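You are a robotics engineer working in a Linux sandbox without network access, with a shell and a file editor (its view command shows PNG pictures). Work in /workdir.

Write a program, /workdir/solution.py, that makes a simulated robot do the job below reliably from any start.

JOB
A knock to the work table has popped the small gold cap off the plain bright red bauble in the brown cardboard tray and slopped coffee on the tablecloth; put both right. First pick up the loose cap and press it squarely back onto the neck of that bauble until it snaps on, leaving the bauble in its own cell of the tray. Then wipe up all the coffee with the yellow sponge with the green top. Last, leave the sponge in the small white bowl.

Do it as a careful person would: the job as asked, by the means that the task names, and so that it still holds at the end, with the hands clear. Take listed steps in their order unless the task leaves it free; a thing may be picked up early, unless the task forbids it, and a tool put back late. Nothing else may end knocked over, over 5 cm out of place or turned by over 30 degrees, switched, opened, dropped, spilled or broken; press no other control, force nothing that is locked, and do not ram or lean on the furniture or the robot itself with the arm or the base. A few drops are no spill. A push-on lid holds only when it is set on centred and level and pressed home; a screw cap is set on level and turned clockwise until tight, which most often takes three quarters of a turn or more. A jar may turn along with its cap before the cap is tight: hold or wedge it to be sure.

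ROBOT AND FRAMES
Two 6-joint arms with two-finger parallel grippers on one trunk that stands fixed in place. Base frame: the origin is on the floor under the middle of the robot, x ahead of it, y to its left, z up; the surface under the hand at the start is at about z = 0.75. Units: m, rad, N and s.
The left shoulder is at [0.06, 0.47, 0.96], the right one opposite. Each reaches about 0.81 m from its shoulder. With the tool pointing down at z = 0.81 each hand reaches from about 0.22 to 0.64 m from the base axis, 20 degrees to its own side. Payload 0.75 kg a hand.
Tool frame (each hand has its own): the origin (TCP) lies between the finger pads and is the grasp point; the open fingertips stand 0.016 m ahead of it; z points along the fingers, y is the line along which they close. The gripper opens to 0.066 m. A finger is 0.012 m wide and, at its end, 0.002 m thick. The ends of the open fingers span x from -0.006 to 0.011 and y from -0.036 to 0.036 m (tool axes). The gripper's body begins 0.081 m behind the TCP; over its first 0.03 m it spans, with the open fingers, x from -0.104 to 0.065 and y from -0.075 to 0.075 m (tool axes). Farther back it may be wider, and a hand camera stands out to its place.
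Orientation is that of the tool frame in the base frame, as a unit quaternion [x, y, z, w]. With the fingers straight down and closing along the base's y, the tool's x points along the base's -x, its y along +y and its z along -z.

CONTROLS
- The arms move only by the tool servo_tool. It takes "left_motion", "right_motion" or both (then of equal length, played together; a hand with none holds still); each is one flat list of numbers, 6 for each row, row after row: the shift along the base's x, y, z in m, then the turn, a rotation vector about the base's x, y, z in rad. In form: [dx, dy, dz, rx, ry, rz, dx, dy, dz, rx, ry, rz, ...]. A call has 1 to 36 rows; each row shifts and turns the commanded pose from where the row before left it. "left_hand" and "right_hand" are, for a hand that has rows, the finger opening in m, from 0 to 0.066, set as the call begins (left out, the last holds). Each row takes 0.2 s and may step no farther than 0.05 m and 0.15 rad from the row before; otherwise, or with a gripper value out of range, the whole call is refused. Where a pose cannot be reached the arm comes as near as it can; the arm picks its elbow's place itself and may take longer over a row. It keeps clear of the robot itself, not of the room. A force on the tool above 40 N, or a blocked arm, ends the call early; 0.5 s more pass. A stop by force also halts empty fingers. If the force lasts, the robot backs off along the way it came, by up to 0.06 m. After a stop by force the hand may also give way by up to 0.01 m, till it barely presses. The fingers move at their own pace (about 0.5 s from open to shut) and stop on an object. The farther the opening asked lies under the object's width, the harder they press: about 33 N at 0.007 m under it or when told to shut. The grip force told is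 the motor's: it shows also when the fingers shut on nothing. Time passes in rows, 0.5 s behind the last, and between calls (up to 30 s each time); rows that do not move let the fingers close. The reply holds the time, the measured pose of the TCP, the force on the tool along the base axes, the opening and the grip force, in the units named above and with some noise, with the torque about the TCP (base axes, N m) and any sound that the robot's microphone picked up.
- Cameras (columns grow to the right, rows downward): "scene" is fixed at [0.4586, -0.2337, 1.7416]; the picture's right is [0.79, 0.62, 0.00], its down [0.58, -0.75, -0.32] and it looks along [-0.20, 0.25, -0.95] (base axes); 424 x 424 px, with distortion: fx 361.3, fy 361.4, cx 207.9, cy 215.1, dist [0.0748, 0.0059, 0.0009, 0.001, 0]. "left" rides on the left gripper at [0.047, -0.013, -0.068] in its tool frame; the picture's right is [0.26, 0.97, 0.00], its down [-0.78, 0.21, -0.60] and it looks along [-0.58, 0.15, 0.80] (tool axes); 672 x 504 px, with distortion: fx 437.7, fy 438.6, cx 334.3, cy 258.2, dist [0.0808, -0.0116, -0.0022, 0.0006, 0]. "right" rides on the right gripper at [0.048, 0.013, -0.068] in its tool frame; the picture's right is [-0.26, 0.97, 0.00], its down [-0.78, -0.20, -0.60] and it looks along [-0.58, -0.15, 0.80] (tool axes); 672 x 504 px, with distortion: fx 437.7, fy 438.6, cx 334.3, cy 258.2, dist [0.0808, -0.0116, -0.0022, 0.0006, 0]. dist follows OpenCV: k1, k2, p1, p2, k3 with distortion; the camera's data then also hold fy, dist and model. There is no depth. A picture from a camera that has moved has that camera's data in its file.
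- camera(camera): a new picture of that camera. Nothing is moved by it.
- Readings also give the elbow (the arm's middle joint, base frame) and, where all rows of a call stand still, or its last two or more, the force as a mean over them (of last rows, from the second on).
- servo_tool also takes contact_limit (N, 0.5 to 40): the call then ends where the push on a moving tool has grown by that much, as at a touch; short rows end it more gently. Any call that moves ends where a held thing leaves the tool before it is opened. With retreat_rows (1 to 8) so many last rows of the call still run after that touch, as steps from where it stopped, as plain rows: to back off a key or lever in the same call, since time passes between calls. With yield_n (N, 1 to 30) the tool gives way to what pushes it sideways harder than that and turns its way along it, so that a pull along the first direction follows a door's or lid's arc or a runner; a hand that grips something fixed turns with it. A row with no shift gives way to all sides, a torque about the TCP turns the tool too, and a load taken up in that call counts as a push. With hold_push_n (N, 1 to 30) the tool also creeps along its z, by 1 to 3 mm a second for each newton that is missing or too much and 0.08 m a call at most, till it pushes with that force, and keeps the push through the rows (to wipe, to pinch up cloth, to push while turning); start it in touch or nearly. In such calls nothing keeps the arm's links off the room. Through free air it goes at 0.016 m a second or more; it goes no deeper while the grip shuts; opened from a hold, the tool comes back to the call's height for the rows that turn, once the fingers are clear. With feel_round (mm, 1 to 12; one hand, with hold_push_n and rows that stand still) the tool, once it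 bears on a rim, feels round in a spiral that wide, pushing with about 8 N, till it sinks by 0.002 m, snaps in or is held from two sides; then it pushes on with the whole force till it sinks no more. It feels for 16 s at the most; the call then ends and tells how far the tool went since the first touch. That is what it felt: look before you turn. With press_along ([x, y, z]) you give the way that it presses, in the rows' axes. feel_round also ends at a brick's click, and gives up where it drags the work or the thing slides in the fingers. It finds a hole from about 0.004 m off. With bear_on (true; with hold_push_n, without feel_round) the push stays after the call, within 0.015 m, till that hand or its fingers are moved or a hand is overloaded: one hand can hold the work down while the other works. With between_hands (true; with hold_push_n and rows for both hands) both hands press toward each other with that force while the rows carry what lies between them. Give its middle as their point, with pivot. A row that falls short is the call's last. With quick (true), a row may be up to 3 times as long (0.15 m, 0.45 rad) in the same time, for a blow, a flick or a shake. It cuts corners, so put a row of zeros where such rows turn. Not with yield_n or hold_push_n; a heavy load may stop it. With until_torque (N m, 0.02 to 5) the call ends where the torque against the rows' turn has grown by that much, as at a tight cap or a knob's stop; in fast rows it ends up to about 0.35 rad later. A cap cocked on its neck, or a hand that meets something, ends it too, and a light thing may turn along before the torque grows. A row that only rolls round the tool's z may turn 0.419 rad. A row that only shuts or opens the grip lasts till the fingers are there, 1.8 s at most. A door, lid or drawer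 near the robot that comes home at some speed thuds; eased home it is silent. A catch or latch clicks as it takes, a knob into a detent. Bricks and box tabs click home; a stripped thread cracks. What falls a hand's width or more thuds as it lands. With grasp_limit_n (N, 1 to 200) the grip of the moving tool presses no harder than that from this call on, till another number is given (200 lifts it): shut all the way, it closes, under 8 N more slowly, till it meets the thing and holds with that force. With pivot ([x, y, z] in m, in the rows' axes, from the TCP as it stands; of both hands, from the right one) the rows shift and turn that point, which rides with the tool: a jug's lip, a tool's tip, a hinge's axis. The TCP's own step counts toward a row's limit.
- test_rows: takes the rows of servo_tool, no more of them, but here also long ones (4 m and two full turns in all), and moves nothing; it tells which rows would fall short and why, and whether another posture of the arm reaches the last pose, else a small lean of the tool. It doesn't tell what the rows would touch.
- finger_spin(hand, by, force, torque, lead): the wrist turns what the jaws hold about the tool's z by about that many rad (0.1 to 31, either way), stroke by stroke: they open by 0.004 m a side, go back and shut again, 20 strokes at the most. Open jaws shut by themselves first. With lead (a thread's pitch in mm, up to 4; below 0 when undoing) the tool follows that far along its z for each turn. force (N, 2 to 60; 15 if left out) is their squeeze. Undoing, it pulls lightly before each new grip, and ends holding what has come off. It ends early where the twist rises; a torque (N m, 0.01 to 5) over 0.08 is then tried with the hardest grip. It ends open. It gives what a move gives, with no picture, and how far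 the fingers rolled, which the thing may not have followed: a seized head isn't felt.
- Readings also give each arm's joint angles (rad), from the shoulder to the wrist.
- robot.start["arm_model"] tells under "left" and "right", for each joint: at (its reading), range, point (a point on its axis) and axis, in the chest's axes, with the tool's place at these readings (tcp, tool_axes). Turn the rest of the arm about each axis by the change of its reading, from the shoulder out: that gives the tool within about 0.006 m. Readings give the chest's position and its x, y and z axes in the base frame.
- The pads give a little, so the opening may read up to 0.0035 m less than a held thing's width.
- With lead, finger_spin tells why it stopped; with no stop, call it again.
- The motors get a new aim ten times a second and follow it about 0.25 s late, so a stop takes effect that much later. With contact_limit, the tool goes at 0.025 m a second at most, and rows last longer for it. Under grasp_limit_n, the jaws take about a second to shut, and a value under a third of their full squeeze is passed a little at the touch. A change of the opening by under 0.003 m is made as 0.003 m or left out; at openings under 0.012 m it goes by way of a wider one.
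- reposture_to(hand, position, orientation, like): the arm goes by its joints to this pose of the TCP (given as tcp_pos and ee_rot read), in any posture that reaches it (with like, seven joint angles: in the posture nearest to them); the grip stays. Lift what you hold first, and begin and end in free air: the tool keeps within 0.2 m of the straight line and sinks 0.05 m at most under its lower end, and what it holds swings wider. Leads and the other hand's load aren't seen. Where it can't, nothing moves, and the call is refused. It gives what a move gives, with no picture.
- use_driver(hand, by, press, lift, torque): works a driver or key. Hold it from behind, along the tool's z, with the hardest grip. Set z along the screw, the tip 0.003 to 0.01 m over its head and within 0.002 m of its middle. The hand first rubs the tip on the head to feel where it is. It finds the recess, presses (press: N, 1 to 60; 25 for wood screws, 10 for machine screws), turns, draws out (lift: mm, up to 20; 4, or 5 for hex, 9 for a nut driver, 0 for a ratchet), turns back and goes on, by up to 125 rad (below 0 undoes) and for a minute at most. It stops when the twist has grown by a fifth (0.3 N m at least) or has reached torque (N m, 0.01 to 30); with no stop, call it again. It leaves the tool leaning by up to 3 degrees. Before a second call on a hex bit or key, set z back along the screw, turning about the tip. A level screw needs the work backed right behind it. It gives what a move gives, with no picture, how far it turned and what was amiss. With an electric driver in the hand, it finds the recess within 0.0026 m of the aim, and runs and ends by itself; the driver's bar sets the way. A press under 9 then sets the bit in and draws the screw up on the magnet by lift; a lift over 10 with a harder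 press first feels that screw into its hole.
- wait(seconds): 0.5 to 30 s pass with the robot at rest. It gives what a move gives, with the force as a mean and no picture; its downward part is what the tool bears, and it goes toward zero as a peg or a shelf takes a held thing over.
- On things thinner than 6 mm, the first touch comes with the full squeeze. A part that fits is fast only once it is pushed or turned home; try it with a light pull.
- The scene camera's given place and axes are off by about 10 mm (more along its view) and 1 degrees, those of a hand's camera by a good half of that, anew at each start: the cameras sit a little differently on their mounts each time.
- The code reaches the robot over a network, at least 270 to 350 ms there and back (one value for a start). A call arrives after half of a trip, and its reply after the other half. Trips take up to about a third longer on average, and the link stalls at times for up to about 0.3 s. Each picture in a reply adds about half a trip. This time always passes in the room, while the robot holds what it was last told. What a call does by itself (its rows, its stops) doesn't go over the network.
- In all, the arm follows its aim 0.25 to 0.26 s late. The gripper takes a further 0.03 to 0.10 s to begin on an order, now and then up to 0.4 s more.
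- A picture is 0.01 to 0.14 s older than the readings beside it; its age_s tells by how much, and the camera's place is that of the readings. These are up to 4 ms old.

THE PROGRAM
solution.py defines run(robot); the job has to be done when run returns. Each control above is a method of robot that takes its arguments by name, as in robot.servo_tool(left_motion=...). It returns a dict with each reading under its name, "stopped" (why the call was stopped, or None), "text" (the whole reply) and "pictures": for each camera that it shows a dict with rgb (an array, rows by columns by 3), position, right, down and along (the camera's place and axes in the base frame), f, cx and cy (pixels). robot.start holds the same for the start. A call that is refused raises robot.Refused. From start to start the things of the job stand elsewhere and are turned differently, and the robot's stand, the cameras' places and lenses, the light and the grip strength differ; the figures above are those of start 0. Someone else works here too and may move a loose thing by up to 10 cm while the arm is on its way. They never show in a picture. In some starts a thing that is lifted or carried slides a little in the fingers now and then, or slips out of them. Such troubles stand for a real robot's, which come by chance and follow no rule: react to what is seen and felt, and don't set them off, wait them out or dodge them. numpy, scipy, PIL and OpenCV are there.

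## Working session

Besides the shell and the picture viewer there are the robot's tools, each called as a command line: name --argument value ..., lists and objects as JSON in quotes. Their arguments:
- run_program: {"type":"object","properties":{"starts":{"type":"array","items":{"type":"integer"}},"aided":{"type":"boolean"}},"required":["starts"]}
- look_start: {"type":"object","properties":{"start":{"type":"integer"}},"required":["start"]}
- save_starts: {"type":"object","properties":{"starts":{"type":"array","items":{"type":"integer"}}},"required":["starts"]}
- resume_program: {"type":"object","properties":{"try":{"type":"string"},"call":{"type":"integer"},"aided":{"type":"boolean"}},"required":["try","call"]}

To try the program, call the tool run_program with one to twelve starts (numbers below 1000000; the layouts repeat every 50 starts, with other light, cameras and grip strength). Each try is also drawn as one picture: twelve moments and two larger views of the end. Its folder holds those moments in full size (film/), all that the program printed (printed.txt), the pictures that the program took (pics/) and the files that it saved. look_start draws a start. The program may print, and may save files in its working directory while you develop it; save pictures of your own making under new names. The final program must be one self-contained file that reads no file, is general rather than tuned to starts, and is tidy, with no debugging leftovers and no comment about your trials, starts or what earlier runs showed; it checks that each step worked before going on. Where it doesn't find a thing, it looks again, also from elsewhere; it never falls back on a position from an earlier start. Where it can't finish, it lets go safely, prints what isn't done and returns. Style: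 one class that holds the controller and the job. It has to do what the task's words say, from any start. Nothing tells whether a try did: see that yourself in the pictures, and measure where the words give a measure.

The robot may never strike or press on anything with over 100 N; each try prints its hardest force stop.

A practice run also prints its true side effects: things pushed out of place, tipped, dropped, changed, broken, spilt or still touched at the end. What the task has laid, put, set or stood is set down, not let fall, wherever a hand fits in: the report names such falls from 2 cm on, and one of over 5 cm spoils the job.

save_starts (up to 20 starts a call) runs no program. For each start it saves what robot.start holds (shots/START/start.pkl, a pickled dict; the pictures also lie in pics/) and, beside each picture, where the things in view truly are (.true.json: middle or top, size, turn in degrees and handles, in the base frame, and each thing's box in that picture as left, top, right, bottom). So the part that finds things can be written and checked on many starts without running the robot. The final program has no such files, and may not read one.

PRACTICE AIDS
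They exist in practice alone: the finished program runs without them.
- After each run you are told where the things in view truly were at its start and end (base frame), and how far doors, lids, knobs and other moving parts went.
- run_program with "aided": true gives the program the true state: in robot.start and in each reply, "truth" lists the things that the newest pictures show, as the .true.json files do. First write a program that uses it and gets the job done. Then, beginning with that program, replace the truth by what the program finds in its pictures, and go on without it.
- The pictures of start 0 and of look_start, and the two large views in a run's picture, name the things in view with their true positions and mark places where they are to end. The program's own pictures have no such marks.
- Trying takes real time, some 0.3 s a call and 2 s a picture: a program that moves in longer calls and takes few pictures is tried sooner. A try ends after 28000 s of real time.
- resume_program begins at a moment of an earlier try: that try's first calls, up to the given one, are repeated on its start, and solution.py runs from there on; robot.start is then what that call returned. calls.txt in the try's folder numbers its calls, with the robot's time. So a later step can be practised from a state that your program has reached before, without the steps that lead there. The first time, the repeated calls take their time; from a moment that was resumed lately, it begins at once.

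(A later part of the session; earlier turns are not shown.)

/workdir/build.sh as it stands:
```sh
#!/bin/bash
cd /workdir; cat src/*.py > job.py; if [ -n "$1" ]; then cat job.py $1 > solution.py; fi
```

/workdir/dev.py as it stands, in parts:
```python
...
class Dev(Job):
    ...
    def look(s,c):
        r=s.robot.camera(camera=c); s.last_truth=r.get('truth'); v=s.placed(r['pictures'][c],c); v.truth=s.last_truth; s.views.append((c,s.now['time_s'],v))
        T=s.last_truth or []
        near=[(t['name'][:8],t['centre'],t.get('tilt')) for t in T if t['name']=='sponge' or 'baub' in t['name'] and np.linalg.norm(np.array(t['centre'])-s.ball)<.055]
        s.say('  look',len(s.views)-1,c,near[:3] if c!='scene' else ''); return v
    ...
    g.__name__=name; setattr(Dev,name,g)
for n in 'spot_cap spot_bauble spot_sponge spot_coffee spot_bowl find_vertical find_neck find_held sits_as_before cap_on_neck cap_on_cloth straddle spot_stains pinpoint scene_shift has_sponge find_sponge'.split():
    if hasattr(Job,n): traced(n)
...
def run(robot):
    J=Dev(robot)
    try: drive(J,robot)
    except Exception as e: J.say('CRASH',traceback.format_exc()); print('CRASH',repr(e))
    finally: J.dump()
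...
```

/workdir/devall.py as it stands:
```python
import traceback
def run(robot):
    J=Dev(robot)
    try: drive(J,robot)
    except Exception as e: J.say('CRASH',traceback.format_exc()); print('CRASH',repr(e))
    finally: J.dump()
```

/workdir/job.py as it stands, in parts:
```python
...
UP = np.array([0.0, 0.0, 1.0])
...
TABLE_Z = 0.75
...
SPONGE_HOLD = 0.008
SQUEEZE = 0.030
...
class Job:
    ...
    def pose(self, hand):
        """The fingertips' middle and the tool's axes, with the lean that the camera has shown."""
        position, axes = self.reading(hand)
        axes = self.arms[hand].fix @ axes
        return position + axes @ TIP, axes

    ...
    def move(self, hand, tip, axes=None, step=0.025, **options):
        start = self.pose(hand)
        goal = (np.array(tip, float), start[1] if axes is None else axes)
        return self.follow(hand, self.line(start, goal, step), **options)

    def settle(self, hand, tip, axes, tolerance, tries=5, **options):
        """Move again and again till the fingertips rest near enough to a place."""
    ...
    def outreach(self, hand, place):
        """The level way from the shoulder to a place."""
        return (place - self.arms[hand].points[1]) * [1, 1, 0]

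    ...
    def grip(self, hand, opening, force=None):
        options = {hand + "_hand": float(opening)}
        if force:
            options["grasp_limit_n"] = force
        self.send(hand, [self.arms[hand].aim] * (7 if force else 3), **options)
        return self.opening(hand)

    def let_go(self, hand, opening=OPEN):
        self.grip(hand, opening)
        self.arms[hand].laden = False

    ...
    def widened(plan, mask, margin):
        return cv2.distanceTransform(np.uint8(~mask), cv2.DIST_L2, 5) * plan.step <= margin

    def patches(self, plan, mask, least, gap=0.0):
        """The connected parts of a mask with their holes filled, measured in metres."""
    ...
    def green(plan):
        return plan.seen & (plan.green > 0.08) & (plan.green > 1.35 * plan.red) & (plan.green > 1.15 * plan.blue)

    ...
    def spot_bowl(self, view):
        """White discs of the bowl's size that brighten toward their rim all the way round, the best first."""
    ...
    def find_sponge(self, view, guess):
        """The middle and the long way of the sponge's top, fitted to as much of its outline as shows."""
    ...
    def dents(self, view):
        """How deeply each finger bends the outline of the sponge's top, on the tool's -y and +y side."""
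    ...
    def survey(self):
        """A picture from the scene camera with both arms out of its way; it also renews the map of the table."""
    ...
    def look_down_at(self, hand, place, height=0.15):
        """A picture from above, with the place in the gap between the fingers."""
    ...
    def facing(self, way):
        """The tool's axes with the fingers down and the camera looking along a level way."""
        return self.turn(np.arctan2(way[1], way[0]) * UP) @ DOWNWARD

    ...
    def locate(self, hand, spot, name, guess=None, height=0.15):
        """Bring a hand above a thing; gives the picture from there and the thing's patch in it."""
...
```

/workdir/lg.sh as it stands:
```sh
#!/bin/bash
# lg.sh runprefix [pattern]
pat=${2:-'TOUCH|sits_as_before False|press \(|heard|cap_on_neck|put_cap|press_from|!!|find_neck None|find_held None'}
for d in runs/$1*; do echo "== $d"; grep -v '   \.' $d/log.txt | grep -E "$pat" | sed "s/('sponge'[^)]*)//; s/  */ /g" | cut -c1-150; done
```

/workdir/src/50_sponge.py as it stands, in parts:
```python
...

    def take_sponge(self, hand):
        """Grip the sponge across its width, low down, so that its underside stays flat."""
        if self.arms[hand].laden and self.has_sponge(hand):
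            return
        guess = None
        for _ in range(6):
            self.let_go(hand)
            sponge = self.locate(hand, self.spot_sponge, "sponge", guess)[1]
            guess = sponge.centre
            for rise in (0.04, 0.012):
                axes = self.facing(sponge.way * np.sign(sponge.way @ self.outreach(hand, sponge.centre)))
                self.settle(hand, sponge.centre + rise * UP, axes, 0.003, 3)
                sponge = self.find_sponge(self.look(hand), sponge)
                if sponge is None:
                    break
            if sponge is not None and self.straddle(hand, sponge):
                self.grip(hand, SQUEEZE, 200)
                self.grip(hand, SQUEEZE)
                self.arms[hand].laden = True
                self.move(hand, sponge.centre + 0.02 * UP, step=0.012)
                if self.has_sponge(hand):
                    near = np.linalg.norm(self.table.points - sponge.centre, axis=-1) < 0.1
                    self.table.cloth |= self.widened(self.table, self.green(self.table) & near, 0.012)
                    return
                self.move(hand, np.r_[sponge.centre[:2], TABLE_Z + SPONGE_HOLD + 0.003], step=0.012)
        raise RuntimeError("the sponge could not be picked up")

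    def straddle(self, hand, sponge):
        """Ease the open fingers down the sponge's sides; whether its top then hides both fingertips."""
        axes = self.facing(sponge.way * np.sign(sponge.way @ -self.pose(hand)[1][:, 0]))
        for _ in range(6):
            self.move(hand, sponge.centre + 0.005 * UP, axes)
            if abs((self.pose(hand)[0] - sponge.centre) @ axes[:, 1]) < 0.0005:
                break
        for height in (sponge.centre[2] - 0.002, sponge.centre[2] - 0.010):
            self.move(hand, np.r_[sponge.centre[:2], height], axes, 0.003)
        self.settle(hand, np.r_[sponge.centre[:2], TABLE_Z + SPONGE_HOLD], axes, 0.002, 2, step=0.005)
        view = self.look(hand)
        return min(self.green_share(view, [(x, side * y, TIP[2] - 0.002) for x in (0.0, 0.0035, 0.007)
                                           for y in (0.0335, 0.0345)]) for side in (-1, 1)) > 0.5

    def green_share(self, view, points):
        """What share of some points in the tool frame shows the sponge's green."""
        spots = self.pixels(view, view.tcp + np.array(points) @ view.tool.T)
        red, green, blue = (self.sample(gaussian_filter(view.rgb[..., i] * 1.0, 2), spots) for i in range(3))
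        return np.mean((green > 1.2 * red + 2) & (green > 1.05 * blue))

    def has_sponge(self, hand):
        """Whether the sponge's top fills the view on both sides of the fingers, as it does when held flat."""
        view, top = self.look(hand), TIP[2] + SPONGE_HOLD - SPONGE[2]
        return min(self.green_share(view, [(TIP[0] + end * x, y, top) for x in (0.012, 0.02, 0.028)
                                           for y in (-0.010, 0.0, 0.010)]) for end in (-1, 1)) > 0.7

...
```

```bash
cd /workdir && python - <<'EOF'
p='src/50_sponge.py'; s=open(p).read()
a=s.index('    def take_sponge(self, hand):'); b=s.index('    def green_share(')
s=s[:a]+'''    def take_sponge(self, hand):
        """Grip the sponge across its width, low down, so that its underside stays flat."""
        if self.arms[hand].laden and self.has_sponge(hand):
            return
        guess = None
        for _ in range(5):
            self.let_go(hand)
            sponge = self.locate(hand, self.spot_sponge, "sponge", guess)[1]
            guess = sponge.centre
            axes = self.facing(sponge.way * np.sign(sponge.way @ self.outreach(hand, sponge.centre)))
            self.settle(hand, sponge.centre + 0.04 * UP, axes, 0.003, 3)
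            if self.straddle(hand, sponge):
                place = self.pose(hand)[0]
                self.grip(hand, SQUEEZE, 200)
                self.grip(hand, SQUEEZE)
                self.arms[hand].laden = True
                self.move(hand, place + 0.04 * UP, step=0.012)
                if self.has_sponge(hand):
                    near = np.linalg.norm(self.table.points - place, axis=-1) < 0.1
                    self.table.cloth |= self.widened(self.table, self.green(self.table) & near, 0.012)
                    return
                self.move(hand, place + 0.003 * UP, step=0.012)
        raise RuntimeError("the sponge could not be picked up")

    def straddle(self, hand, sponge):
        """Ease the open fingers down the sponge's sides; it barely fits, so a finger that dents it starts again."""
        aside = 0.0
        for _ in range(6):
            for rise in (0.012, 0.004):
                sponge = self.find_sponge(self.look(hand), sponge)
                if sponge is None:
                    return False
                axes = self.facing(sponge.way * np.sign(sponge.way @ -self.pose(hand)[1][:, 0]))
                middle = sponge.centre + aside * axes[:, 1]
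                for _ in range(6):
                    self.move(hand, middle + rise * UP, axes)
                    if abs((self.pose(hand)[0] - middle) @ axes[:, 1]) < 0.1 * rise:
                        break
            for height, step in ((middle[2] - 0.008, 0.003), (TABLE_Z + SPONGE_HOLD, 0.005)):
                self.move(hand, np.r_[middle[:2], height], axes, step, learn=False)
                dented = self.dents(self.look(hand)) > 0.0004
                if dented.any():
                    break
            else:
                return True
            aside += 0.0005 * (dented @ [-1, 1])
            self.move(hand, middle + 0.014 * UP, axes, 0.005, learn=False)
        return False

'''+s[b:]
a=s.index('        self.let_go(hand)\n        self.move(hand, self.pose(hand)[0] - 0.05 * axes[:, 2]')
s=s[:a]+'''        self.let_go(hand)
        self.move(hand, self.pose(hand)[0] - 0.045 * way + 0.025 * UP, axes, 0.004, learn=False)
        self.move(hand, self.pose(hand)[0] + 0.04 * UP, axes)

    def sponge_in_bowl(self, hand):
        """Whether the sponge covers the bowl's middle, and the bowl does not stand empty somewhere near."""
        plan = self.plan(self.look_down_at(hand, self.bowl.centre, 0.2), self.bowl.centre[2] + 0.012)
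        yellow = (plan.blue < 0.6 * plan.green) & (plan.green > 0.7 * plan.red)
        tops = self.patches(plan, self.green(plan) | yellow, 0.002, 0.004)
        if not any(np.linalg.norm((top.centre - self.bowl.centre)[:2]) < 0.03 for top in tops):
            return False
        return not any(bowl.score > 0.7 and 0.03 < np.linalg.norm(bowl.centre + self.bowl.shift - self.bowl.centre) < 0.2
                       for bowl in self.spot_bowl(self.survey()))
'''
open(p,'w').write(s)
EOF
sed -i "s/cap_on_cloth straddle/cap_on_cloth dents straddle/" devbase.py
cat > devx.py <<'EOF'
def drive(J,robot):
    J.run()
EOF
cat devbase.py devall.py devx.py > dev.py; ./build.sh dev.py; cat src/40_cap.py
```

```text
    # -------------------------------------------------------------- the cap

    def cap_bauble(self):
        baubles = self.spot_bauble(self.survey())
        self.ball = baubles[0].centre if baubles else self.locate("left", self.spot_bauble, "red bauble")[1].centre
        axis = None
        for _ in range(16):
            if axis is None:
                self.snapped = False
                held = self.take_cap("left")
                if held is None or not self.set_cap_on(held):
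                    continue
            elif axis[2] < np.cos(0.3):
                self.set_upright(axis)
            else:
                self.press_from_above(axis)
            axis = self.cap_on_neck()
            if axis is not None and self.snapped and axis[2] >= np.cos(0.3):
                return
        raise RuntimeError("the cap did not snap on")

    def take_cap(self, hand):
        """Pick the cap off the cloth; gives the middle of its foot in the tool frame, from the fingertips."""
        self.grip(hand, OPEN)
        view, patch = self.locate(hand, self.spot_cap, "cap", self.cap)
        self.cap = None
        self.learn_lean(hand, view)
        foot = self.cap_on_cloth(view, patch.centre * [1, 1, 0] + TABLE_Z * UP, 0.03)
        if foot is None:
            return None
        self.move(hand, foot + 0.04 * UP, DOWNWARD, **{hand + "_hand": 0.04})
        view = self.look(hand)
        self.learn_mount(hand, view)
        foot = self.cap_on_cloth(view, foot, 0.015)
        if foot is None:
            return None
        self.move(hand, foot + 0.025 * UP, DOWNWARD)
        self.move(hand, foot + 0.008 * UP, DOWNWARD)
        self.dip(hand, NOWHERE, foot[2] - 0.006, rest=False)
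        foot[2] = self.pose(hand)[0][2]
        self.dip(hand, NOWHERE, foot[2] + 0.006)
        self.move(hand, foot + 0.010 * UP, DOWNWARD)
        foot = self.cap_on_cloth(self.look(hand), foot, 0.008)
        if foot is None:
            return None
        self.settle(hand, foot + 0.002 * UP, DOWNWARD, 0.001, 6)
        self.grip(hand, 0, 200)
        if not self.has_cap(hand):
            self.grip(hand, 0.04)
            return None
        self.arms[hand].laden = True
        tip, axes = self.pose(hand)
        return axes.T @ (foot + 0.001 * UP - tip) * [1, 0, 1]

    def cap_on_cloth(self, view, foot, leeway):
        sight = self.find_cap(view, foot + 0.004 * UP, leeway)
        return None if sight is None else view.eye + sight * (foot[2] + 0.004 - view.eye[2]) / sight[2] - 0.004 * UP

    def has_cap(self, hand):
        return 0.012 < self.opening(hand) < 0.0175

    def see_ball(self, held=None):
        """Look at the bauble from where the hand is and note its middle; None if it doesn't show."""
        view = self.look("left")
        view.hidden = self.finger_mask(view) | (held is not None and self.cap_mask(view, held))
        ball = self.find_ball(view, self.ball, 0, view.hidden) or self.find_ball(view, self.ball, 0.015, view.hidden)
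        if ball is None:
            return None
        self.ball = ball.centre
        return view

    def come_over_ball(self, held):
        view, patch = self.locate("left", self.spot_bauble, "red bauble", self.ball)
        self.ball = patch.centre
        self.move("left", self.ball + 0.09 * UP, DOWNWARD)
        view = self.look("left")
        hidden = self.finger_mask(view) | (held is not None and self.cap_mask(view, held))
        self.learn_lean("left", view)
        ball = self.find_ball(view, self.ball, 0.02, hidden)
        if ball:
            self.ball = ball.centre

    def set_cap_on(self, held):
        """Try the cap on the neck with light touches till it sinks, press it, and let go.

        A cap that has cocked in the fingers is put back on the cloth, to be picked up level; that gives False.
        """
        hand, axis, axes, lost, first, deep = "left", UP, DOWNWARD, True, None, 0.0025
        for _ in range(12):
            if lost and self.has_cap(hand):
                self.come_over_ball(held)
            lost = True
            if not self.has_cap(hand):
                self.let_go(hand, 0.03)
                return True
            self.move(hand, self.ball + NECK_RISE * axis + [0.006, 0, 0.040] - axes @ held, axes)
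            view = self.see_ball(held)
            neck = view and self.find_neck(view, self.ball, view.hidden)
            if not neck:
                continue
            first = first or view
            if not self.sits_as_before(view, first):
                break
            axis, axes = neck.axis, self.swing(UP, UP + neck.axis) @ DOWNWARD
            self.move(hand, self.ball + NECK_RISE * axis + [0.001, -0.0007, 0.005] - axes @ held, axes)
            view = self.see_ball(held)
            seen = view and self.find_held(view, held, AHEAD)
            if seen is None:
                continue
            held, mouth, lost = seen, self.ball + NECK_RISE * axis + next(self.aims), False
            depth = self.touch_neck(held, mouth, axes, deep)
            if depth > deep:
                for force in (6, 10, 13):
                    if self.snapped or self.sunk(held, mouth) > deep + 0.003 or not self.press(hand, force * UP):
                        break
                self.press(hand, NOWHERE)
                self.let_go(hand, 0.03)
                return True
            deep = min(deep, max(depth + 0.0023, 0.001))
            self.dip(hand, held, mouth[2] + 0.005)
        self.cap = self.set_down(hand, self.ball - 0.1 * AHEAD)
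        return False

    def touch_neck(self, held, mouth, axes, deep):
        """Lower the cap with a few newtons, and once more where it is nearly deep; gives how far it sank."""
        self.line_up(held, mouth, axes)
        lever = self.point("left", held)[1][2, 1]
        reach = np.clip(6.0 * lever ** 2 / STIFFNESS[1], 0.004, 0.006)
        self.dip("left", held, mouth[2] - reach, rest=False)
        if -0.0012 < self.sunk(held, mouth) - deep < 0.0002:
            self.dip("left", held, mouth[2] - reach - 0.002, rest=False)
        return self.sunk(held, mouth)

    def sunk(self, held, mouth):
        return mouth[2] - self.point("left", held)[0][2]

    def line_up(self, held, mouth, axes):
        """Nudge the base joint and the wrist till a dip of the shoulder would land the cap on the mouth."""
        for _ in range(8):
            angles = self.joints("left")
            foot, jacobian = self.point("left", held)
            slant = jacobian[:, 1] / jacobian[2, 1]
            landing = (jacobian - np.outer(slant, jacobian[2]))[:2, [0, 4]]
            change = np.zeros(6)
            change[[0, 4]] = np.linalg.solve(landing, (mouth - foot + slant * (foot - mouth)[2])[:2])
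            size = np.abs(change) * np.linalg.norm(jacobian, axis=0)
            if size.max() > 0.003 or not 0.0015 < (foot - mouth)[2] < 0.008:
                self.move("left", mouth + 0.004 * slant - axes @ held, axes)
            elif size.max() > 0.0003:
                change[size <= 0.0003] = 0
                self.steer("left", [angles + change / 2, angles + change])
            else:
                break

    def along(self, axis):
        """The tool's axes for fingers that point down a leaning axis, as far as there is room."""
        lean = self.turn_of(self.swing(UP, axis))
        return self.turn(self.unit(lean) * min(np.linalg.norm(lean), 0.38)) @ DOWNWARD

    def cap_on_neck(self):
        """The way from the bauble's middle to the cap on it; None if the neck is bare."""
        axis, axes = None, DOWNWARD
        for height in (0.07, 0.075, 0.09):
            self.travel("left", self.ball - height * axes[:, 2], axes)
            view = self.see_ball()
            crown = view and self.find_crown(view, self.ball, view.hidden)
            if crown:
                axis, before, axes = crown.axis, axes, self.along(crown.axis)
                if axes[:, 2] @ before[:, 2] > np.cos(0.12):
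                    break
        return axis

    def press_from_above(self, axis):
        """Straddle the cap's loop, so that the fingertips bear on its shoulders, and push it home."""
        hand, axes = "left", self.along(axis)
        top = self.ball + (NECK_RISE - 0.0035 + CAP_HEIGHT) * axis
        for _ in range(4):
            self.move(hand, top + 0.015 * axis, axes, left_hand=0.024)
            self.line_up(NOWHERE, top + 0.0005 * AHEAD, axes)
            for _ in range(3):
                if self.sunk(NOWHERE, top) < -0.002:
                    self.dip(hand, NOWHERE, top[2] + 0.0012, learn=True)
            if self.grip(hand, 0.009) < 0.012:
                self.dip(hand, NOWHERE, top[2] - 0.002, rest=False)
                through_foot = self.unit(top - self.ball + BALL_RADIUS * UP)
                for force in (8, 13, 17, 21, 25):
                    strayed = np.linalg.norm(self.pose(hand)[0] - top) > 0.005
                    if self.snapped or strayed or not self.press(hand, force * through_foot):
                        break
                self.press(hand, NOWHERE)
                self.dip(hand, NOWHERE, self.pose(hand)[0][2] + 0.002)
                self.grip(hand, 0.024)
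                return
            top += max(0.0007 - self.sunk(NOWHERE, top), 0) * axis
            self.grip(hand, 0.024)

    def set_upright(self, axis):
        """Take a leaning bauble by its cap and turn it about its middle."""
        hand, axes = "left", self.along(axis)
        hold = self.ball + NECK_RISE * axis
        self.move(hand, hold - 0.02 * axes[:, 2], axes, left_hand=0.026)
        self.settle(hand, hold, axes, 0.0015)
        self.grip(hand, 0, 15)
        if self.has_cap(hand):
            tip, axes = self.pose(hand)
            turns = self.turn(np.outer(np.linspace(0.1, 1, 10), self.turn_of(self.swing(axis, UP))))
            self.follow(hand, [(self.ball + turn @ (tip - self.ball) - 0.001 * UP, turn @ axes) for turn in turns])
        self.grip(hand, 0.026)
```

run_program --starts '[136,137,145,127,117,118]' --aided true

```text
start 136: the program ran to its end; ended at 278 s after 122 calls; force stops 0; side effects: none; picture: runs/036_start136/film.png
truly, at the start (base frame, m): plain bauble middle [0.324, 0.278, 0.786], turned -90.0 degrees; sponge middle [0.254, -0.352, 0.766]; weighing bowl middle [0.393, -0.268, 0.774], turned -142.0 degrees; bauble cap middle [0.324, 0.062, 0.823], turned -90.0 degrees; bauble cap middle [0.324, 0.134, 0.823], turned -90.0 degrees; bauble cap middle [0.396, 0.134, 0.823], turned -90.0 degrees; plain bauble middle [0.324, 0.062, 0.786], turned -90.0 degrees; plain bauble middle [0.324, 0.134, 0.786], turned -90.0 degrees; bauble cap middle [0.324, 0.206, 0.823], turned -90.0 degrees; plain bauble middle [0.396, 0.134, 0.786], turned -90.0 degrees; bauble cap middle [0.396, 0.206, 0.823], turned -90.0 degrees; plain bauble middle [0.324, 0.206, 0.786], turned -90.0 degrees; plain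 bauble middle [0.396, 0.206, 0.786], turned -90.0 degrees; bauble tray middle [0.36, 0.17, 0.764], turned -90.0 degrees; turntable switch middle [0.478, 0.107, 0.767], slid to 0.0 (shut 0.0, open 0.014); bauble cap middle [0.396, 0.278, 0.823], turned -90.0 degrees
truly, at the end (base frame, m): plain bauble middle [0.32, 0.28, 0.786], turned -90.0 degrees; sponge middle [0.39, -0.274, 0.8]; weighing bowl middle [0.384, -0.264, 0.774], turned -142.0 degrees; bauble cap middle [0.314, 0.282, 0.823], turned -34.0 degrees; bauble cap middle [0.396, 0.278, 0.823], turned -90.0 degrees; heat press switch middle [0.484, 0.577, 0.771], slid to 0.0 (shut 0.0, open 0.014); plain bauble middle [0.396, 0.278, 0.786], turned -90.0 degrees; rubber stamp middle [0.49, -0.39, 0.789], turned -90.0 degrees; bauble cap middle [0.324, 0.206, 0.823], turned -90.0 degrees; white print blank middle [0.495, 0.46, 0.751], turned -90.0 degrees; gift card middle [0.495, -0.51, 0.75], turned -90.0 degrees; bauble cap middle [0.396, 0.206, 0.823], turned -90.0 degrees; engraver switch middle [0.584, 0.287, 0.95], slid to 0.0 (shut 0.0, open 0.014); plain bauble middle [0.324, 0.206, 0.786], turned -90.0 degrees; start key middle [0.63, 0.34, 0.987], slid to -0.0 (shut 0.0, open 0.002); plain bauble middle [0.396, 0.206, 0.786], turned -90.0 degrees
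truly, parts that move: turntable switch slides from 0 (shut) to 14 (open) mm: 0 at the start, 0 to 0 on the way, 0 at the end; kitchen scale tare button slides from 0 (shut) to 2 (open) mm: -0 at the start, -0 to -0 on the way, -0 at the end; heat press switch slides from 0 (shut) to 14 (open) mm: 0 at the start, 0 to 0 on the way, 0 at the end; engraver switch slides from 0 (shut) to 14 (open) mm: 0 at the start, 0 to 0 on the way, 0 at the end; start key slides from 0 (shut) to 2 (open) mm: -0 at the start, -0 to -0 on the way, -0 at the end; cash box lid turns from 0 (shut) to 105 (open) degrees: -0 at the start, -0 to -0 on the way, -0 at the end; turntable plate turns from 0 (shut) to 360 (open) degrees: 0 at the start, 0 to 0 on the way, 0 at the end; cash box key turns from 0 (shut) to 90 (open) degrees: 0 at the start, 0 to 0 on the way, 0 at the end
Done: the cap is on, the coffee is wiped up and the sponge is in the bowl.

start 137: the program ran to its end; ended at 366 s after 164 calls; force stops 0; side effects: none; picture: runs/036_start137/film.png
truly, at the start (base frame, m): plain bauble middle [0.324, 0.278, 0.786], turned -90.0 degrees; sponge middle [0.28, -0.212, 0.766]; weighing bowl middle [0.316, -0.322, 0.774], turned 2.0 degrees; bauble cap middle [0.324, 0.134, 0.823], turned -90.0 degrees; bauble cap middle [0.324, 0.062, 0.823], turned -90.0 degrees; bauble cap middle [0.396, 0.134, 0.823], turned -90.0 degrees; bauble cap middle [0.324, 0.206, 0.823], turned -90.0 degrees; bauble cap middle [0.396, 0.206, 0.823], turned -90.0 degrees; plain bauble middle [0.324, 0.134, 0.786], turned -90.0 degrees; plain bauble middle [0.324, 0.062, 0.786], turned -90.0 degrees; plain bauble middle [0.396, 0.134, 0.786], turned -90.0 degrees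; plain bauble middle [0.324, 0.206, 0.786], turned -90.0 degrees; plain bauble middle [0.396, 0.206, 0.786], turned -90.0 degrees; bauble cap middle [0.396, 0.278, 0.823], turned -90.0 degrees; bauble tray middle [0.36, 0.17, 0.764], turned -90.0 degrees; turntable switch middle [0.479, 0.107, 0.767], slid to 0.0 (shut 0.0, open 0.014)
truly, at the end (base frame, m): plain bauble middle [0.324, 0.278, 0.786], turned -90.0 degrees; sponge middle [0.321, -0.33, 0.801]; weighing bowl middle [0.315, -0.32, 0.774], turned 0.0 degrees; bauble cap middle [0.324, 0.279, 0.823], turned -85.0 degrees; bauble cap middle [0.396, 0.278, 0.823], turned -90.0 degrees; plain bauble middle [0.396, 0.278, 0.786], turned -90.0 degrees; bauble cap middle [0.324, 0.206, 0.823], turned -90.0 degrees; rubber stamp middle [0.49, -0.39, 0.789], turned -90.0 degrees; white print blank middle [0.495, 0.46, 0.751], turned -90.0 degrees; gift card middle [0.495, -0.51, 0.75], turned -90.0 degrees; bauble cap middle [0.396, 0.206, 0.823], turned -90.0 degrees; engraver switch middle [0.584, 0.287, 0.95], slid to 0.0 (shut 0.0, open 0.014); plain bauble middle [0.324, 0.206, 0.786], turned -90.0 degrees; cash box key middle [0.47, -0.723, 0.79], turned to 0.0 degrees (shut 0.0, open 90.0); start key middle [0.63, 0.34, 0.987], slid to -0.0 (shut 0.0, open 0.002); plain bauble middle [0.396, 0.206, 0.786], turned -90.0 degrees
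truly, parts that move: turntable switch slides from 0 (shut) to 14 (open) mm: 0 at the start, 0 to 0 on the way, 0 at the end; kitchen scale tare button slides from 0 (shut) to 2 (open) mm: -0 at the start, -0 to -0 on the way, -0 at the end; engraver switch slides from 0 (shut) to 14 (open) mm: 0 at the start, 0 to 0 on the way, 0 at the end; start key slides from 0 (shut) to 2 (open) mm: -0 at the start, -0 to -0 on the way, -0 at the end; cash box lid turns from 0 (shut) to 105 (open) degrees: -0 at the start, -0 to -0 on the way, -0 at the end; turntable plate turns from 0 (shut) to 360 (open) degrees: 0 at the start, 0 to 0 on the way, 0 at the end; heat press switch slides from 0 (shut) to 14 (open) mm: 0 at the start, 0 to 0 on the way, 0 at the end; cash box key turns from 0 (shut) to 90 (open) degrees: 0 at the start, 0 to 0 on the way, 0 at the end
Done: the cap is on, the coffee is wiped up and the sponge is in the bowl.

start 145: the program ran to its end; ended at 230 s after 92 calls; force stops 0; side effects: none; picture: runs/036_start145/film.png
truly, at the start (base frame, m): plain bauble middle [0.424, 0.328, 0.786], turned -90.0 degrees; sponge middle [0.373, -0.165, 0.766]; weighing bowl middle [0.514, -0.217, 0.774], turned -4.0 degrees; bauble cap middle [0.424, 0.256, 0.823], turned -90.0 degrees; bauble cap middle [0.424, 0.184, 0.823], turned -90.0 degrees; bauble cap middle [0.496, 0.256, 0.823], turned -90.0 degrees; bauble cap middle [0.496, 0.328, 0.823], turned -90.0 degrees; plain bauble middle [0.424, 0.256, 0.786], turned -90.0 degrees; bauble cap middle [0.496, 0.184, 0.823], turned -90.0 degrees; bauble cap middle [0.424, 0.112, 0.823], turned -90.0 degrees; plain bauble middle [0.424, 0.184, 0.786], turned -90.0 degrees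; plain bauble middle [0.496, 0.256, 0.786], turned -90.0 degrees; plain bauble middle [0.496, 0.328, 0.786], turned -90.0 degrees; plain bauble middle [0.496, 0.184, 0.786], turned -90.0 degrees; bauble tray middle [0.46, 0.22, 0.764], turned -90.0 degrees; plain bauble middle [0.424, 0.112, 0.786], turned -90.0 degrees
truly, at the end (base frame, m): plain bauble middle [0.423, 0.329, 0.786], turned -90.0 degrees; sponge middle [0.516, -0.228, 0.8]; weighing bowl middle [0.51, -0.218, 0.774], turned -2.0 degrees; bauble cap middle [0.422, 0.329, 0.823], turned -89.0 degrees; bauble cap middle [0.496, 0.328, 0.823], turned -90.0 degrees; bauble cap middle [0.424, 0.256, 0.823], turned -90.0 degrees; plain bauble middle [0.496, 0.328, 0.786], turned -90.0 degrees; plain bauble middle [0.424, 0.256, 0.786], turned -90.0 degrees; bauble cap middle [0.496, 0.256, 0.823], turned -90.0 degrees; bauble cap middle [0.424, 0.184, 0.823], turned -90.0 degrees; plain bauble middle [0.496, 0.256, 0.786], turned -90.0 degrees; cash box key middle [0.57, -0.673, 0.79], turned to 0.0 degrees (shut 0.0, open 90.0)
truly, parts that move: kitchen scale tare button slides from 0 (shut) to 2 (open) mm: -0 at the start, -0 to -0 on the way, -0 at the end; turntable switch slides from 0 (shut) to 14 (open) mm: 0 at the start, 0 to 0 on the way, 0 at the end; turntable plate turns from 0 (shut) to 360 (open) degrees: 0 at the start, 0 to 0 on the way, 0 at the end; cash box lid turns from 0 (shut) to 105 (open) degrees: -0 at the start, -0 to -0 on the way, -0 at the end; cash box key turns from 0 (shut) to 90 (open) degrees: 0 at the start, 0 to 0 on the way, 0 at the end
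Done: the cap is on, the coffee is wiped up and the sponge is in the bowl.

start 127: the program ran to its end; ended at 458 s after 210 calls; force stops 1, the hardest at 41 N; side effects: none; picture: runs/036_start127/film.png
truly, at the start (base frame, m): plain bauble middle [0.374, 0.228, 0.786], turned -90.0 degrees; sponge middle [0.357, -0.318, 0.766]; weighing bowl middle [0.46, -0.3, 0.774], turned -90.0 degrees; bauble cap middle [0.374, 0.084, 0.823], turned -90.0 degrees; bauble cap middle [0.374, 0.156, 0.823], turned -90.0 degrees; bauble cap middle [0.374, 0.012, 0.823], turned -90.0 degrees; bauble cap middle [0.446, 0.084, 0.823], turned -90.0 degrees; bauble cap middle [0.446, 0.156, 0.823], turned -90.0 degrees; plain bauble middle [0.374, 0.084, 0.786], turned -90.0 degrees; plain bauble middle [0.374, 0.156, 0.786], turned -90.0 degrees; bauble cap middle [0.446, 0.228, 0.823], turned -90.0 degrees; plain bauble middle [0.374, 0.012, 0.786], turned -90.0 degrees; plain bauble middle [0.446, 0.084, 0.786], turned -90.0 degrees; plain bauble middle [0.446, 0.156, 0.786], turned -90.0 degrees; bauble tray middle [0.41, 0.12, 0.764], turned -90.0 degrees; plain bauble middle [0.446, 0.228, 0.786], turned -90.0 degrees
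truly, at the end (base frame, m): plain bauble middle [0.373, 0.229, 0.786], turned -90.0 degrees; sponge middle [0.474, -0.301, 0.801]; weighing bowl middle [0.47, -0.29, 0.774], turned -89.0 degrees; bauble cap middle [0.371, 0.229, 0.823], turned -109.0 degrees; rubber stamp middle [0.54, -0.44, 0.789], turned -90.0 degrees; bauble cap middle [0.446, 0.228, 0.823], turned -90.0 degrees; gift card middle [0.545, -0.56, 0.75], turned -90.0 degrees; plain bauble middle [0.446, 0.228, 0.786], turned -90.0 degrees; bauble cap middle [0.374, 0.156, 0.823], turned -90.0 degrees; white print blank middle [0.545, 0.41, 0.751], turned -90.0 degrees; plain bauble middle [0.374, 0.156, 0.786], turned -90.0 degrees
truly, parts that move: kitchen scale tare button slides from 0 (shut) to 2 (open) mm: -0 at the start, -0 to -0 on the way, -0 at the end; turntable switch slides from 0 (shut) to 14 (open) mm: 0 at the start, 0 to 0 on the way, 0 at the end; turntable plate turns from 0 (shut) to 360 (open) degrees: 0 at the start, 0 to 0 on the way, 0 at the end; cash box key turns from 0 (shut) to 90 (open) degrees: 0 at the start, 0 to 0 on the way, 0 at the end; cash box lid turns from 0 (shut) to 105 (open) degrees: -0 at the start, -0 to -0 on the way, -0 at the end
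Done: the cap is on, the coffee is wiped up and the sponge is in the bowl.

start 117: the program ran to its end; ended at 300 s after 132 calls; force stops 0; side effects: none; picture: runs/036_start117/film.png
truly, at the start (base frame, m): plain bauble middle [0.374, 0.278, 0.786], turned -90.0 degrees; sponge middle [0.305, -0.235, 0.766]; weighing bowl middle [0.46, -0.25, 0.774], turned -90.0 degrees; bauble cap middle [0.374, 0.134, 0.823], turned -90.0 degrees; bauble cap middle [0.374, 0.206, 0.823], turned -90.0 degrees; bauble cap middle [0.374, 0.062, 0.823], turned -90.0 degrees; bauble cap middle [0.446, 0.134, 0.823], turned -90.0 degrees; bauble cap middle [0.446, 0.206, 0.823], turned -90.0 degrees; plain bauble middle [0.374, 0.134, 0.786], turned -90.0 degrees; plain bauble middle [0.374, 0.206, 0.786], turned -90.0 degrees; plain bauble middle [0.374, 0.062, 0.786], turned -90.0 degrees; bauble cap middle [0.446, 0.278, 0.823], turned -90.0 degrees; plain bauble middle [0.446, 0.134, 0.786], turned -90.0 degrees; plain bauble middle [0.446, 0.206, 0.786], turned -90.0 degrees; bauble tray middle [0.41, 0.17, 0.764], turned -90.0 degrees; kitchen scale tare button middle [0.539, -0.155, 0.769], slid to -0.0 (shut 0.0, open 0.002)
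truly, at the end (base frame, m): plain bauble middle [0.374, 0.278, 0.786], turned -90.0 degrees; sponge middle [0.455, -0.256, 0.802]; weighing bowl middle [0.454, -0.242, 0.774], turned -100.0 degrees; bauble cap middle [0.373, 0.279, 0.823], turned -91.0 degrees; bauble cap middle [0.446, 0.278, 0.823], turned -90.0 degrees; bauble cap middle [0.374, 0.206, 0.823], turned -90.0 degrees; plain bauble middle [0.446, 0.278, 0.786], turned -90.0 degrees; plain bauble middle [0.374, 0.206, 0.786], turned -90.0 degrees; bauble cap middle [0.446, 0.206, 0.823], turned -90.0 degrees; white print blank middle [0.545, 0.46, 0.751], turned -90.0 degrees; rubber stamp middle [0.54, -0.39, 0.789], turned -90.0 degrees; gift card middle [0.545, -0.51, 0.75], turned -90.0 degrees; cash box key middle [0.52, -0.723, 0.79], turned to 0.0 degrees (shut 0.0, open 90.0); plain bauble middle [0.446, 0.206, 0.786], turned -90.0 degrees; engraver switch middle [0.634, 0.287, 0.95], slid to 0.0 (shut 0.0, open 0.014); bauble cap middle [0.374, 0.134, 0.823], turned -90.0 degrees
truly, parts that move: kitchen scale tare button slides from 0 (shut) to 2 (open) mm: -0 at the start, -0 to -0 on the way, -0 at the end; engraver switch slides from 0 (shut) to 14 (open) mm: 0 at the start, 0 to 0 on the way, 0 at the end; turntable switch slides from 0 (shut) to 14 (open) mm: 0 at the start, 0 to 0 on the way, 0 at the end; turntable plate turns from 0 (shut) to 360 (open) degrees: 0 at the start, 0 to 0 on the way, 0 at the end; cash box lid turns from 0 (shut) to 105 (open) degrees: -0 at the start, -0 to -0 on the way, -0 at the end; cash box key turns from 0 (shut) to 90 (open) degrees: 0 at the start, 0 to 0 on the way, 0 at the end
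Done: the cap is on, the coffee is wiped up and the sponge is in the bowl.

start 118: the program ran to its end; ended at 308 s after 143 calls; force stops 0; side effects: none; picture: runs/036_start118/film.png
truly, at the start (base frame, m): plain bauble middle [0.374, 0.278, 0.786], turned -90.0 degrees; sponge middle [0.337, -0.294, 0.766]; weighing bowl middle [0.463, -0.26, 0.774], turned -4.0 degrees; bauble cap middle [0.374, 0.206, 0.823], turned -90.0 degrees; bauble cap middle [0.374, 0.134, 0.823], turned -90.0 degrees; bauble cap middle [0.446, 0.206, 0.823], turned -90.0 degrees; bauble cap middle [0.446, 0.134, 0.823], turned -90.0 degrees; bauble cap middle [0.374, 0.062, 0.823], turned -90.0 degrees; plain bauble middle [0.374, 0.206, 0.786], turned -90.0 degrees; plain bauble middle [0.374, 0.134, 0.786], turned -90.0 degrees; bauble cap middle [0.446, 0.278, 0.823], turned -90.0 degrees; plain bauble middle [0.446, 0.206, 0.786], turned -90.0 degrees; plain bauble middle [0.446, 0.134, 0.786], turned -90.0 degrees; bauble tray middle [0.41, 0.17, 0.764], turned -90.0 degrees; plain bauble middle [0.374, 0.062, 0.786], turned -90.0 degrees; plain bauble middle [0.446, 0.278, 0.786], turned -90.0 degrees
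truly, at the end (base frame, m): plain bauble middle [0.37, 0.279, 0.786], turned -89.0 degrees; sponge middle [0.455, -0.254, 0.8]; weighing bowl middle [0.449, -0.244, 0.774], turned -6.0 degrees; bauble cap middle [0.366, 0.28, 0.823], turned -149.0 degrees; bauble cap middle [0.446, 0.278, 0.823], turned -90.0 degrees; bauble cap middle [0.374, 0.206, 0.823], turned -90.0 degrees; plain bauble middle [0.446, 0.278, 0.786], turned -90.0 degrees; rubber stamp middle [0.54, -0.39, 0.789], turned -90.0 degrees; plain bauble middle [0.374, 0.206, 0.786], turned -90.0 degrees; white print blank middle [0.545, 0.46, 0.751], turned -90.0 degrees; bauble cap middle [0.446, 0.206, 0.823], turned -90.0 degrees; gift card middle [0.545, -0.51, 0.75], turned -90.0 degrees; cash box key middle [0.52, -0.723, 0.79], turned to 0.0 degrees (shut 0.0, open 90.0); plain bauble middle [0.446, 0.206, 0.786], turned -90.0 degrees; bauble cap middle [0.374, 0.134, 0.823], turned -90.0 degrees
truly, parts that move: kitchen scale tare button slides from 0 (shut) to 2 (open) mm: -0 at the start, -0 to -0 on the way, -0 at the end; heat press switch slides from 0 (shut) to 14 (open) mm: 0 at the start, 0 to 0 on the way, 0 at the end; turntable switch slides from 0 (shut) to 14 (open) mm: 0 at the start, 0 to 0 on the way, 0 at the end; turntable plate turns from 0 (shut) to 360 (open) degrees: 0 at the start, 0 to 0 on the way, 0 at the end; cash box key turns from 0 (shut) to 90 (open) degrees: 0 at the start, 0 to 0 on the way, 0 at the end
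Done: the cap is on, the coffee is wiped up and the sponge is in the bowl.
```

```bash
cd /workdir; ./lg.sh 036 'TOUCH|sits_as_before False|press \(|cap_on_neck|set_down|set_upright|press_from|!!|find_neck None|find_held None|dents|straddle|has_sponge False|> wipe|take_cap' | sed 's/ off .*//' | awk '{printf "%s | ", $0} /^==/{print ""}' | sed 's/==/\n==/g' | cut -c1-1500
```

```text
== runs/036_start117 | 
t9 > take_cap (left) | t39 take_cap [-0. 0. 1.5] | t60 TOUCH False | t87 TOUCH False | t112 TOUCH True | t112 > press (left [ 0. 0. 6000.]) | t113 !! heard: snap | t113 > press (left [0. 0. 0.]) | t118 cap_on_neck [-34. 18. 999.3] | t175 dents [1.9 0. ] | t187 dents [-0.1 1. ] | t200 dents [0. 0.] | t204 dents [ 0. -0.] | t204 straddle True | t211 > wipe (right . . [ 3. -19.4 0. ]) | 
== runs/036_start118 | 
t10 > take_cap (left) | t50 take_cap [ 0.2 -0. 0.9] | t85 TOUCH False | t109 TOUCH True | t109 > press (left [ 0. 0. 6000.]) | t110 > press (left [ 0. 0. 10000.]) | t111 > press (left [ 0. 0. 13000.]) | t113 > press (left [0. 0. 0.]) | t118 cap_on_neck [-67.9 22. 997.4] | t118 > press_from_above ([-67.9 22. 997.4]) | t140 > press (left [-310.8 100.5 7993.3]) | t141 > press (left [ -505. 163.4 12989.2]) | t143 > press (left [ -660.4 213.7 16985.8]) | t144 !! heard: snap | t144 > press (left [0. 0. 0.]) | t151 cap_on_neck [-113.7 18. 993.3] | t216 dents [-0. 0.1] | t219 dents [-0. 0.1] | t219 straddle True | t221 !! stopped in row 4 (right hand): the held thing left the tool; the commanded pose is now the measured one | t225 > wipe (right . . [10. 35.4 0. ]) | 
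== runs/036_start127 | 
t9 > take_cap (left) | t40 !! stops so far: 1, the hardest at 41 N stopped in row 6 (left hand): the force on the tool passed its limit at 41 N (the readings are from after  | t42 !! stops so far: 1, the hardest at 41 N | t44 !! stops so far: 1, the hardest at 41 N | t44 > take_cap (left) | t46 !! stops so far: 1, the hardest at 41 N | t53 !! stops so far: 1, the hardest at 41 N | t61 !! stops so far: 1, the hardest at 41 N | t65 !! stops so far: 1, the hardest at 41 N | t68 !! stops so far: 1, the hardest at 41 N | t70 !! stops so far: 1, the hardest at 41 N | t72 !! stops so far: 1, the hardest at 41 N | t74 !! stops so far: 1, the hardest at 41 N | t76 !! stops so far: 1, the hardest at 41 N | t79 !! stops so far: 1, the hardest at 41 N | t81 !! stops so far: 1, the hardest at 41 N | t83 !! stops so far: 1, the hardest at 41 N | t86 !! stops so far: 1, the hardest at 41 N | t86 take_cap [ 0. -0. 0.7] | t91 !! stops so far: 1, the hardest at 41 N | t94 !! stops so far: 1, the hardest at 41 N | t97 !! stops so far: 1, the hardest at 41 N | t100 !! stops so far: 1, the hardest at 41 N | t103 !! stops so far: 1, the hardest at 41 N | t105 !! stops so far: 1, the hardest at 41 N | t107 !! stops so far: 1, the hardest at 41 N | t109 !! stops so far: 1, the hardest at 41 N | t111 !! stops so far: 1, the hardest at 41 N | t113 !! stops so far: 1, the hardest at 41 N | t113 TOUCH False | t115 !! stops so far: 1, the hardest at 41 N | t117 !! stops so far: 1, the hardest at 41 N | t
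== runs/036_start136 | 
t10 > take_cap (left) | t43 take_cap [-0.1 0. 1.7] | t73 TOUCH True | t73 > press (left [ 0. 0. 6000.]) | t74 > press (left [ 0. 0. 10000.]) | t75 > press (left [ 0. 0. 13000.]) | t76 > press (left [0. 0. 0.]) | t81 cap_on_neck [-85.9 28. 995.9] | t81 > press_from_above ([-85.9 28. 995.9]) | t102 > press (left [-393. 128. 7989.3]) | t103 > press (left [ -638.6 207.9 12982.6]) | t104 !! heard: snap | t104 > press (left [0. 0. 0.]) | t114 cap_on_neck [-153.4 39.8 987.4] | t179 dents [-0. 0.3] | t182 dents [0. 0.] | t182 straddle True | t189 > wipe (right . . [ 6.6 10.1 0. ]) | 
== runs/036_start137 | 
t10 > take_cap (left) | t40 take_cap [-1.1 0. 1. ] | t59 TOUCH False | t77 TOUCH False | t82 sits_as_before False | t82 > set_down (left [224.8 278.3 784. ]) | t96 set_down [262. 344. 750.] | t96 > take_cap (left) | t127 take_cap [0.4 0. 0.3] | t160 TOUCH True | t160 > press (left [ 0. 0. 6000.]) | t162 > press (left [ 0. 0. 10000.]) | t163 !! heard: snap | t163 > press (left [0. 0. 0.]) | t168 cap_on_neck [-24. 18. 999.6] | t261 dents [-0. 0.8] | t272 dents [-0. -0.] | t275 dents [-0. -0.] | t275 straddle True | t277 !! stopped in row 2 (right hand): the held thing left the tool; the commanded pose is now the measured one | t282 > wipe (right . . [-16.1 -6.6 0. ]) | 
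== runs/036_start145 | 
t9 > take_cap (left) | t43 take_cap [ 1.2 -0. 1.1] | t63 TOUCH True | t63 > press (left [ 0. 0. 6000.]) | t64 > press (left [ 0. 0. 10000.]) | t65 !! heard: snap | t65 > press (left [0. 0. 0.]) | t71 cap_on_neck [-40. 18. 999.] | t135 dents [-0.1 -0.1] | t138 dents [-0.1 0. ] | t138 straddle True | t140 !! stopped in row 3 (right hand): the held thing left the tool; the commanded pose is now the measured one | t145 > wipe (right . . [-16.2 -1.3 0. ]) | 
```

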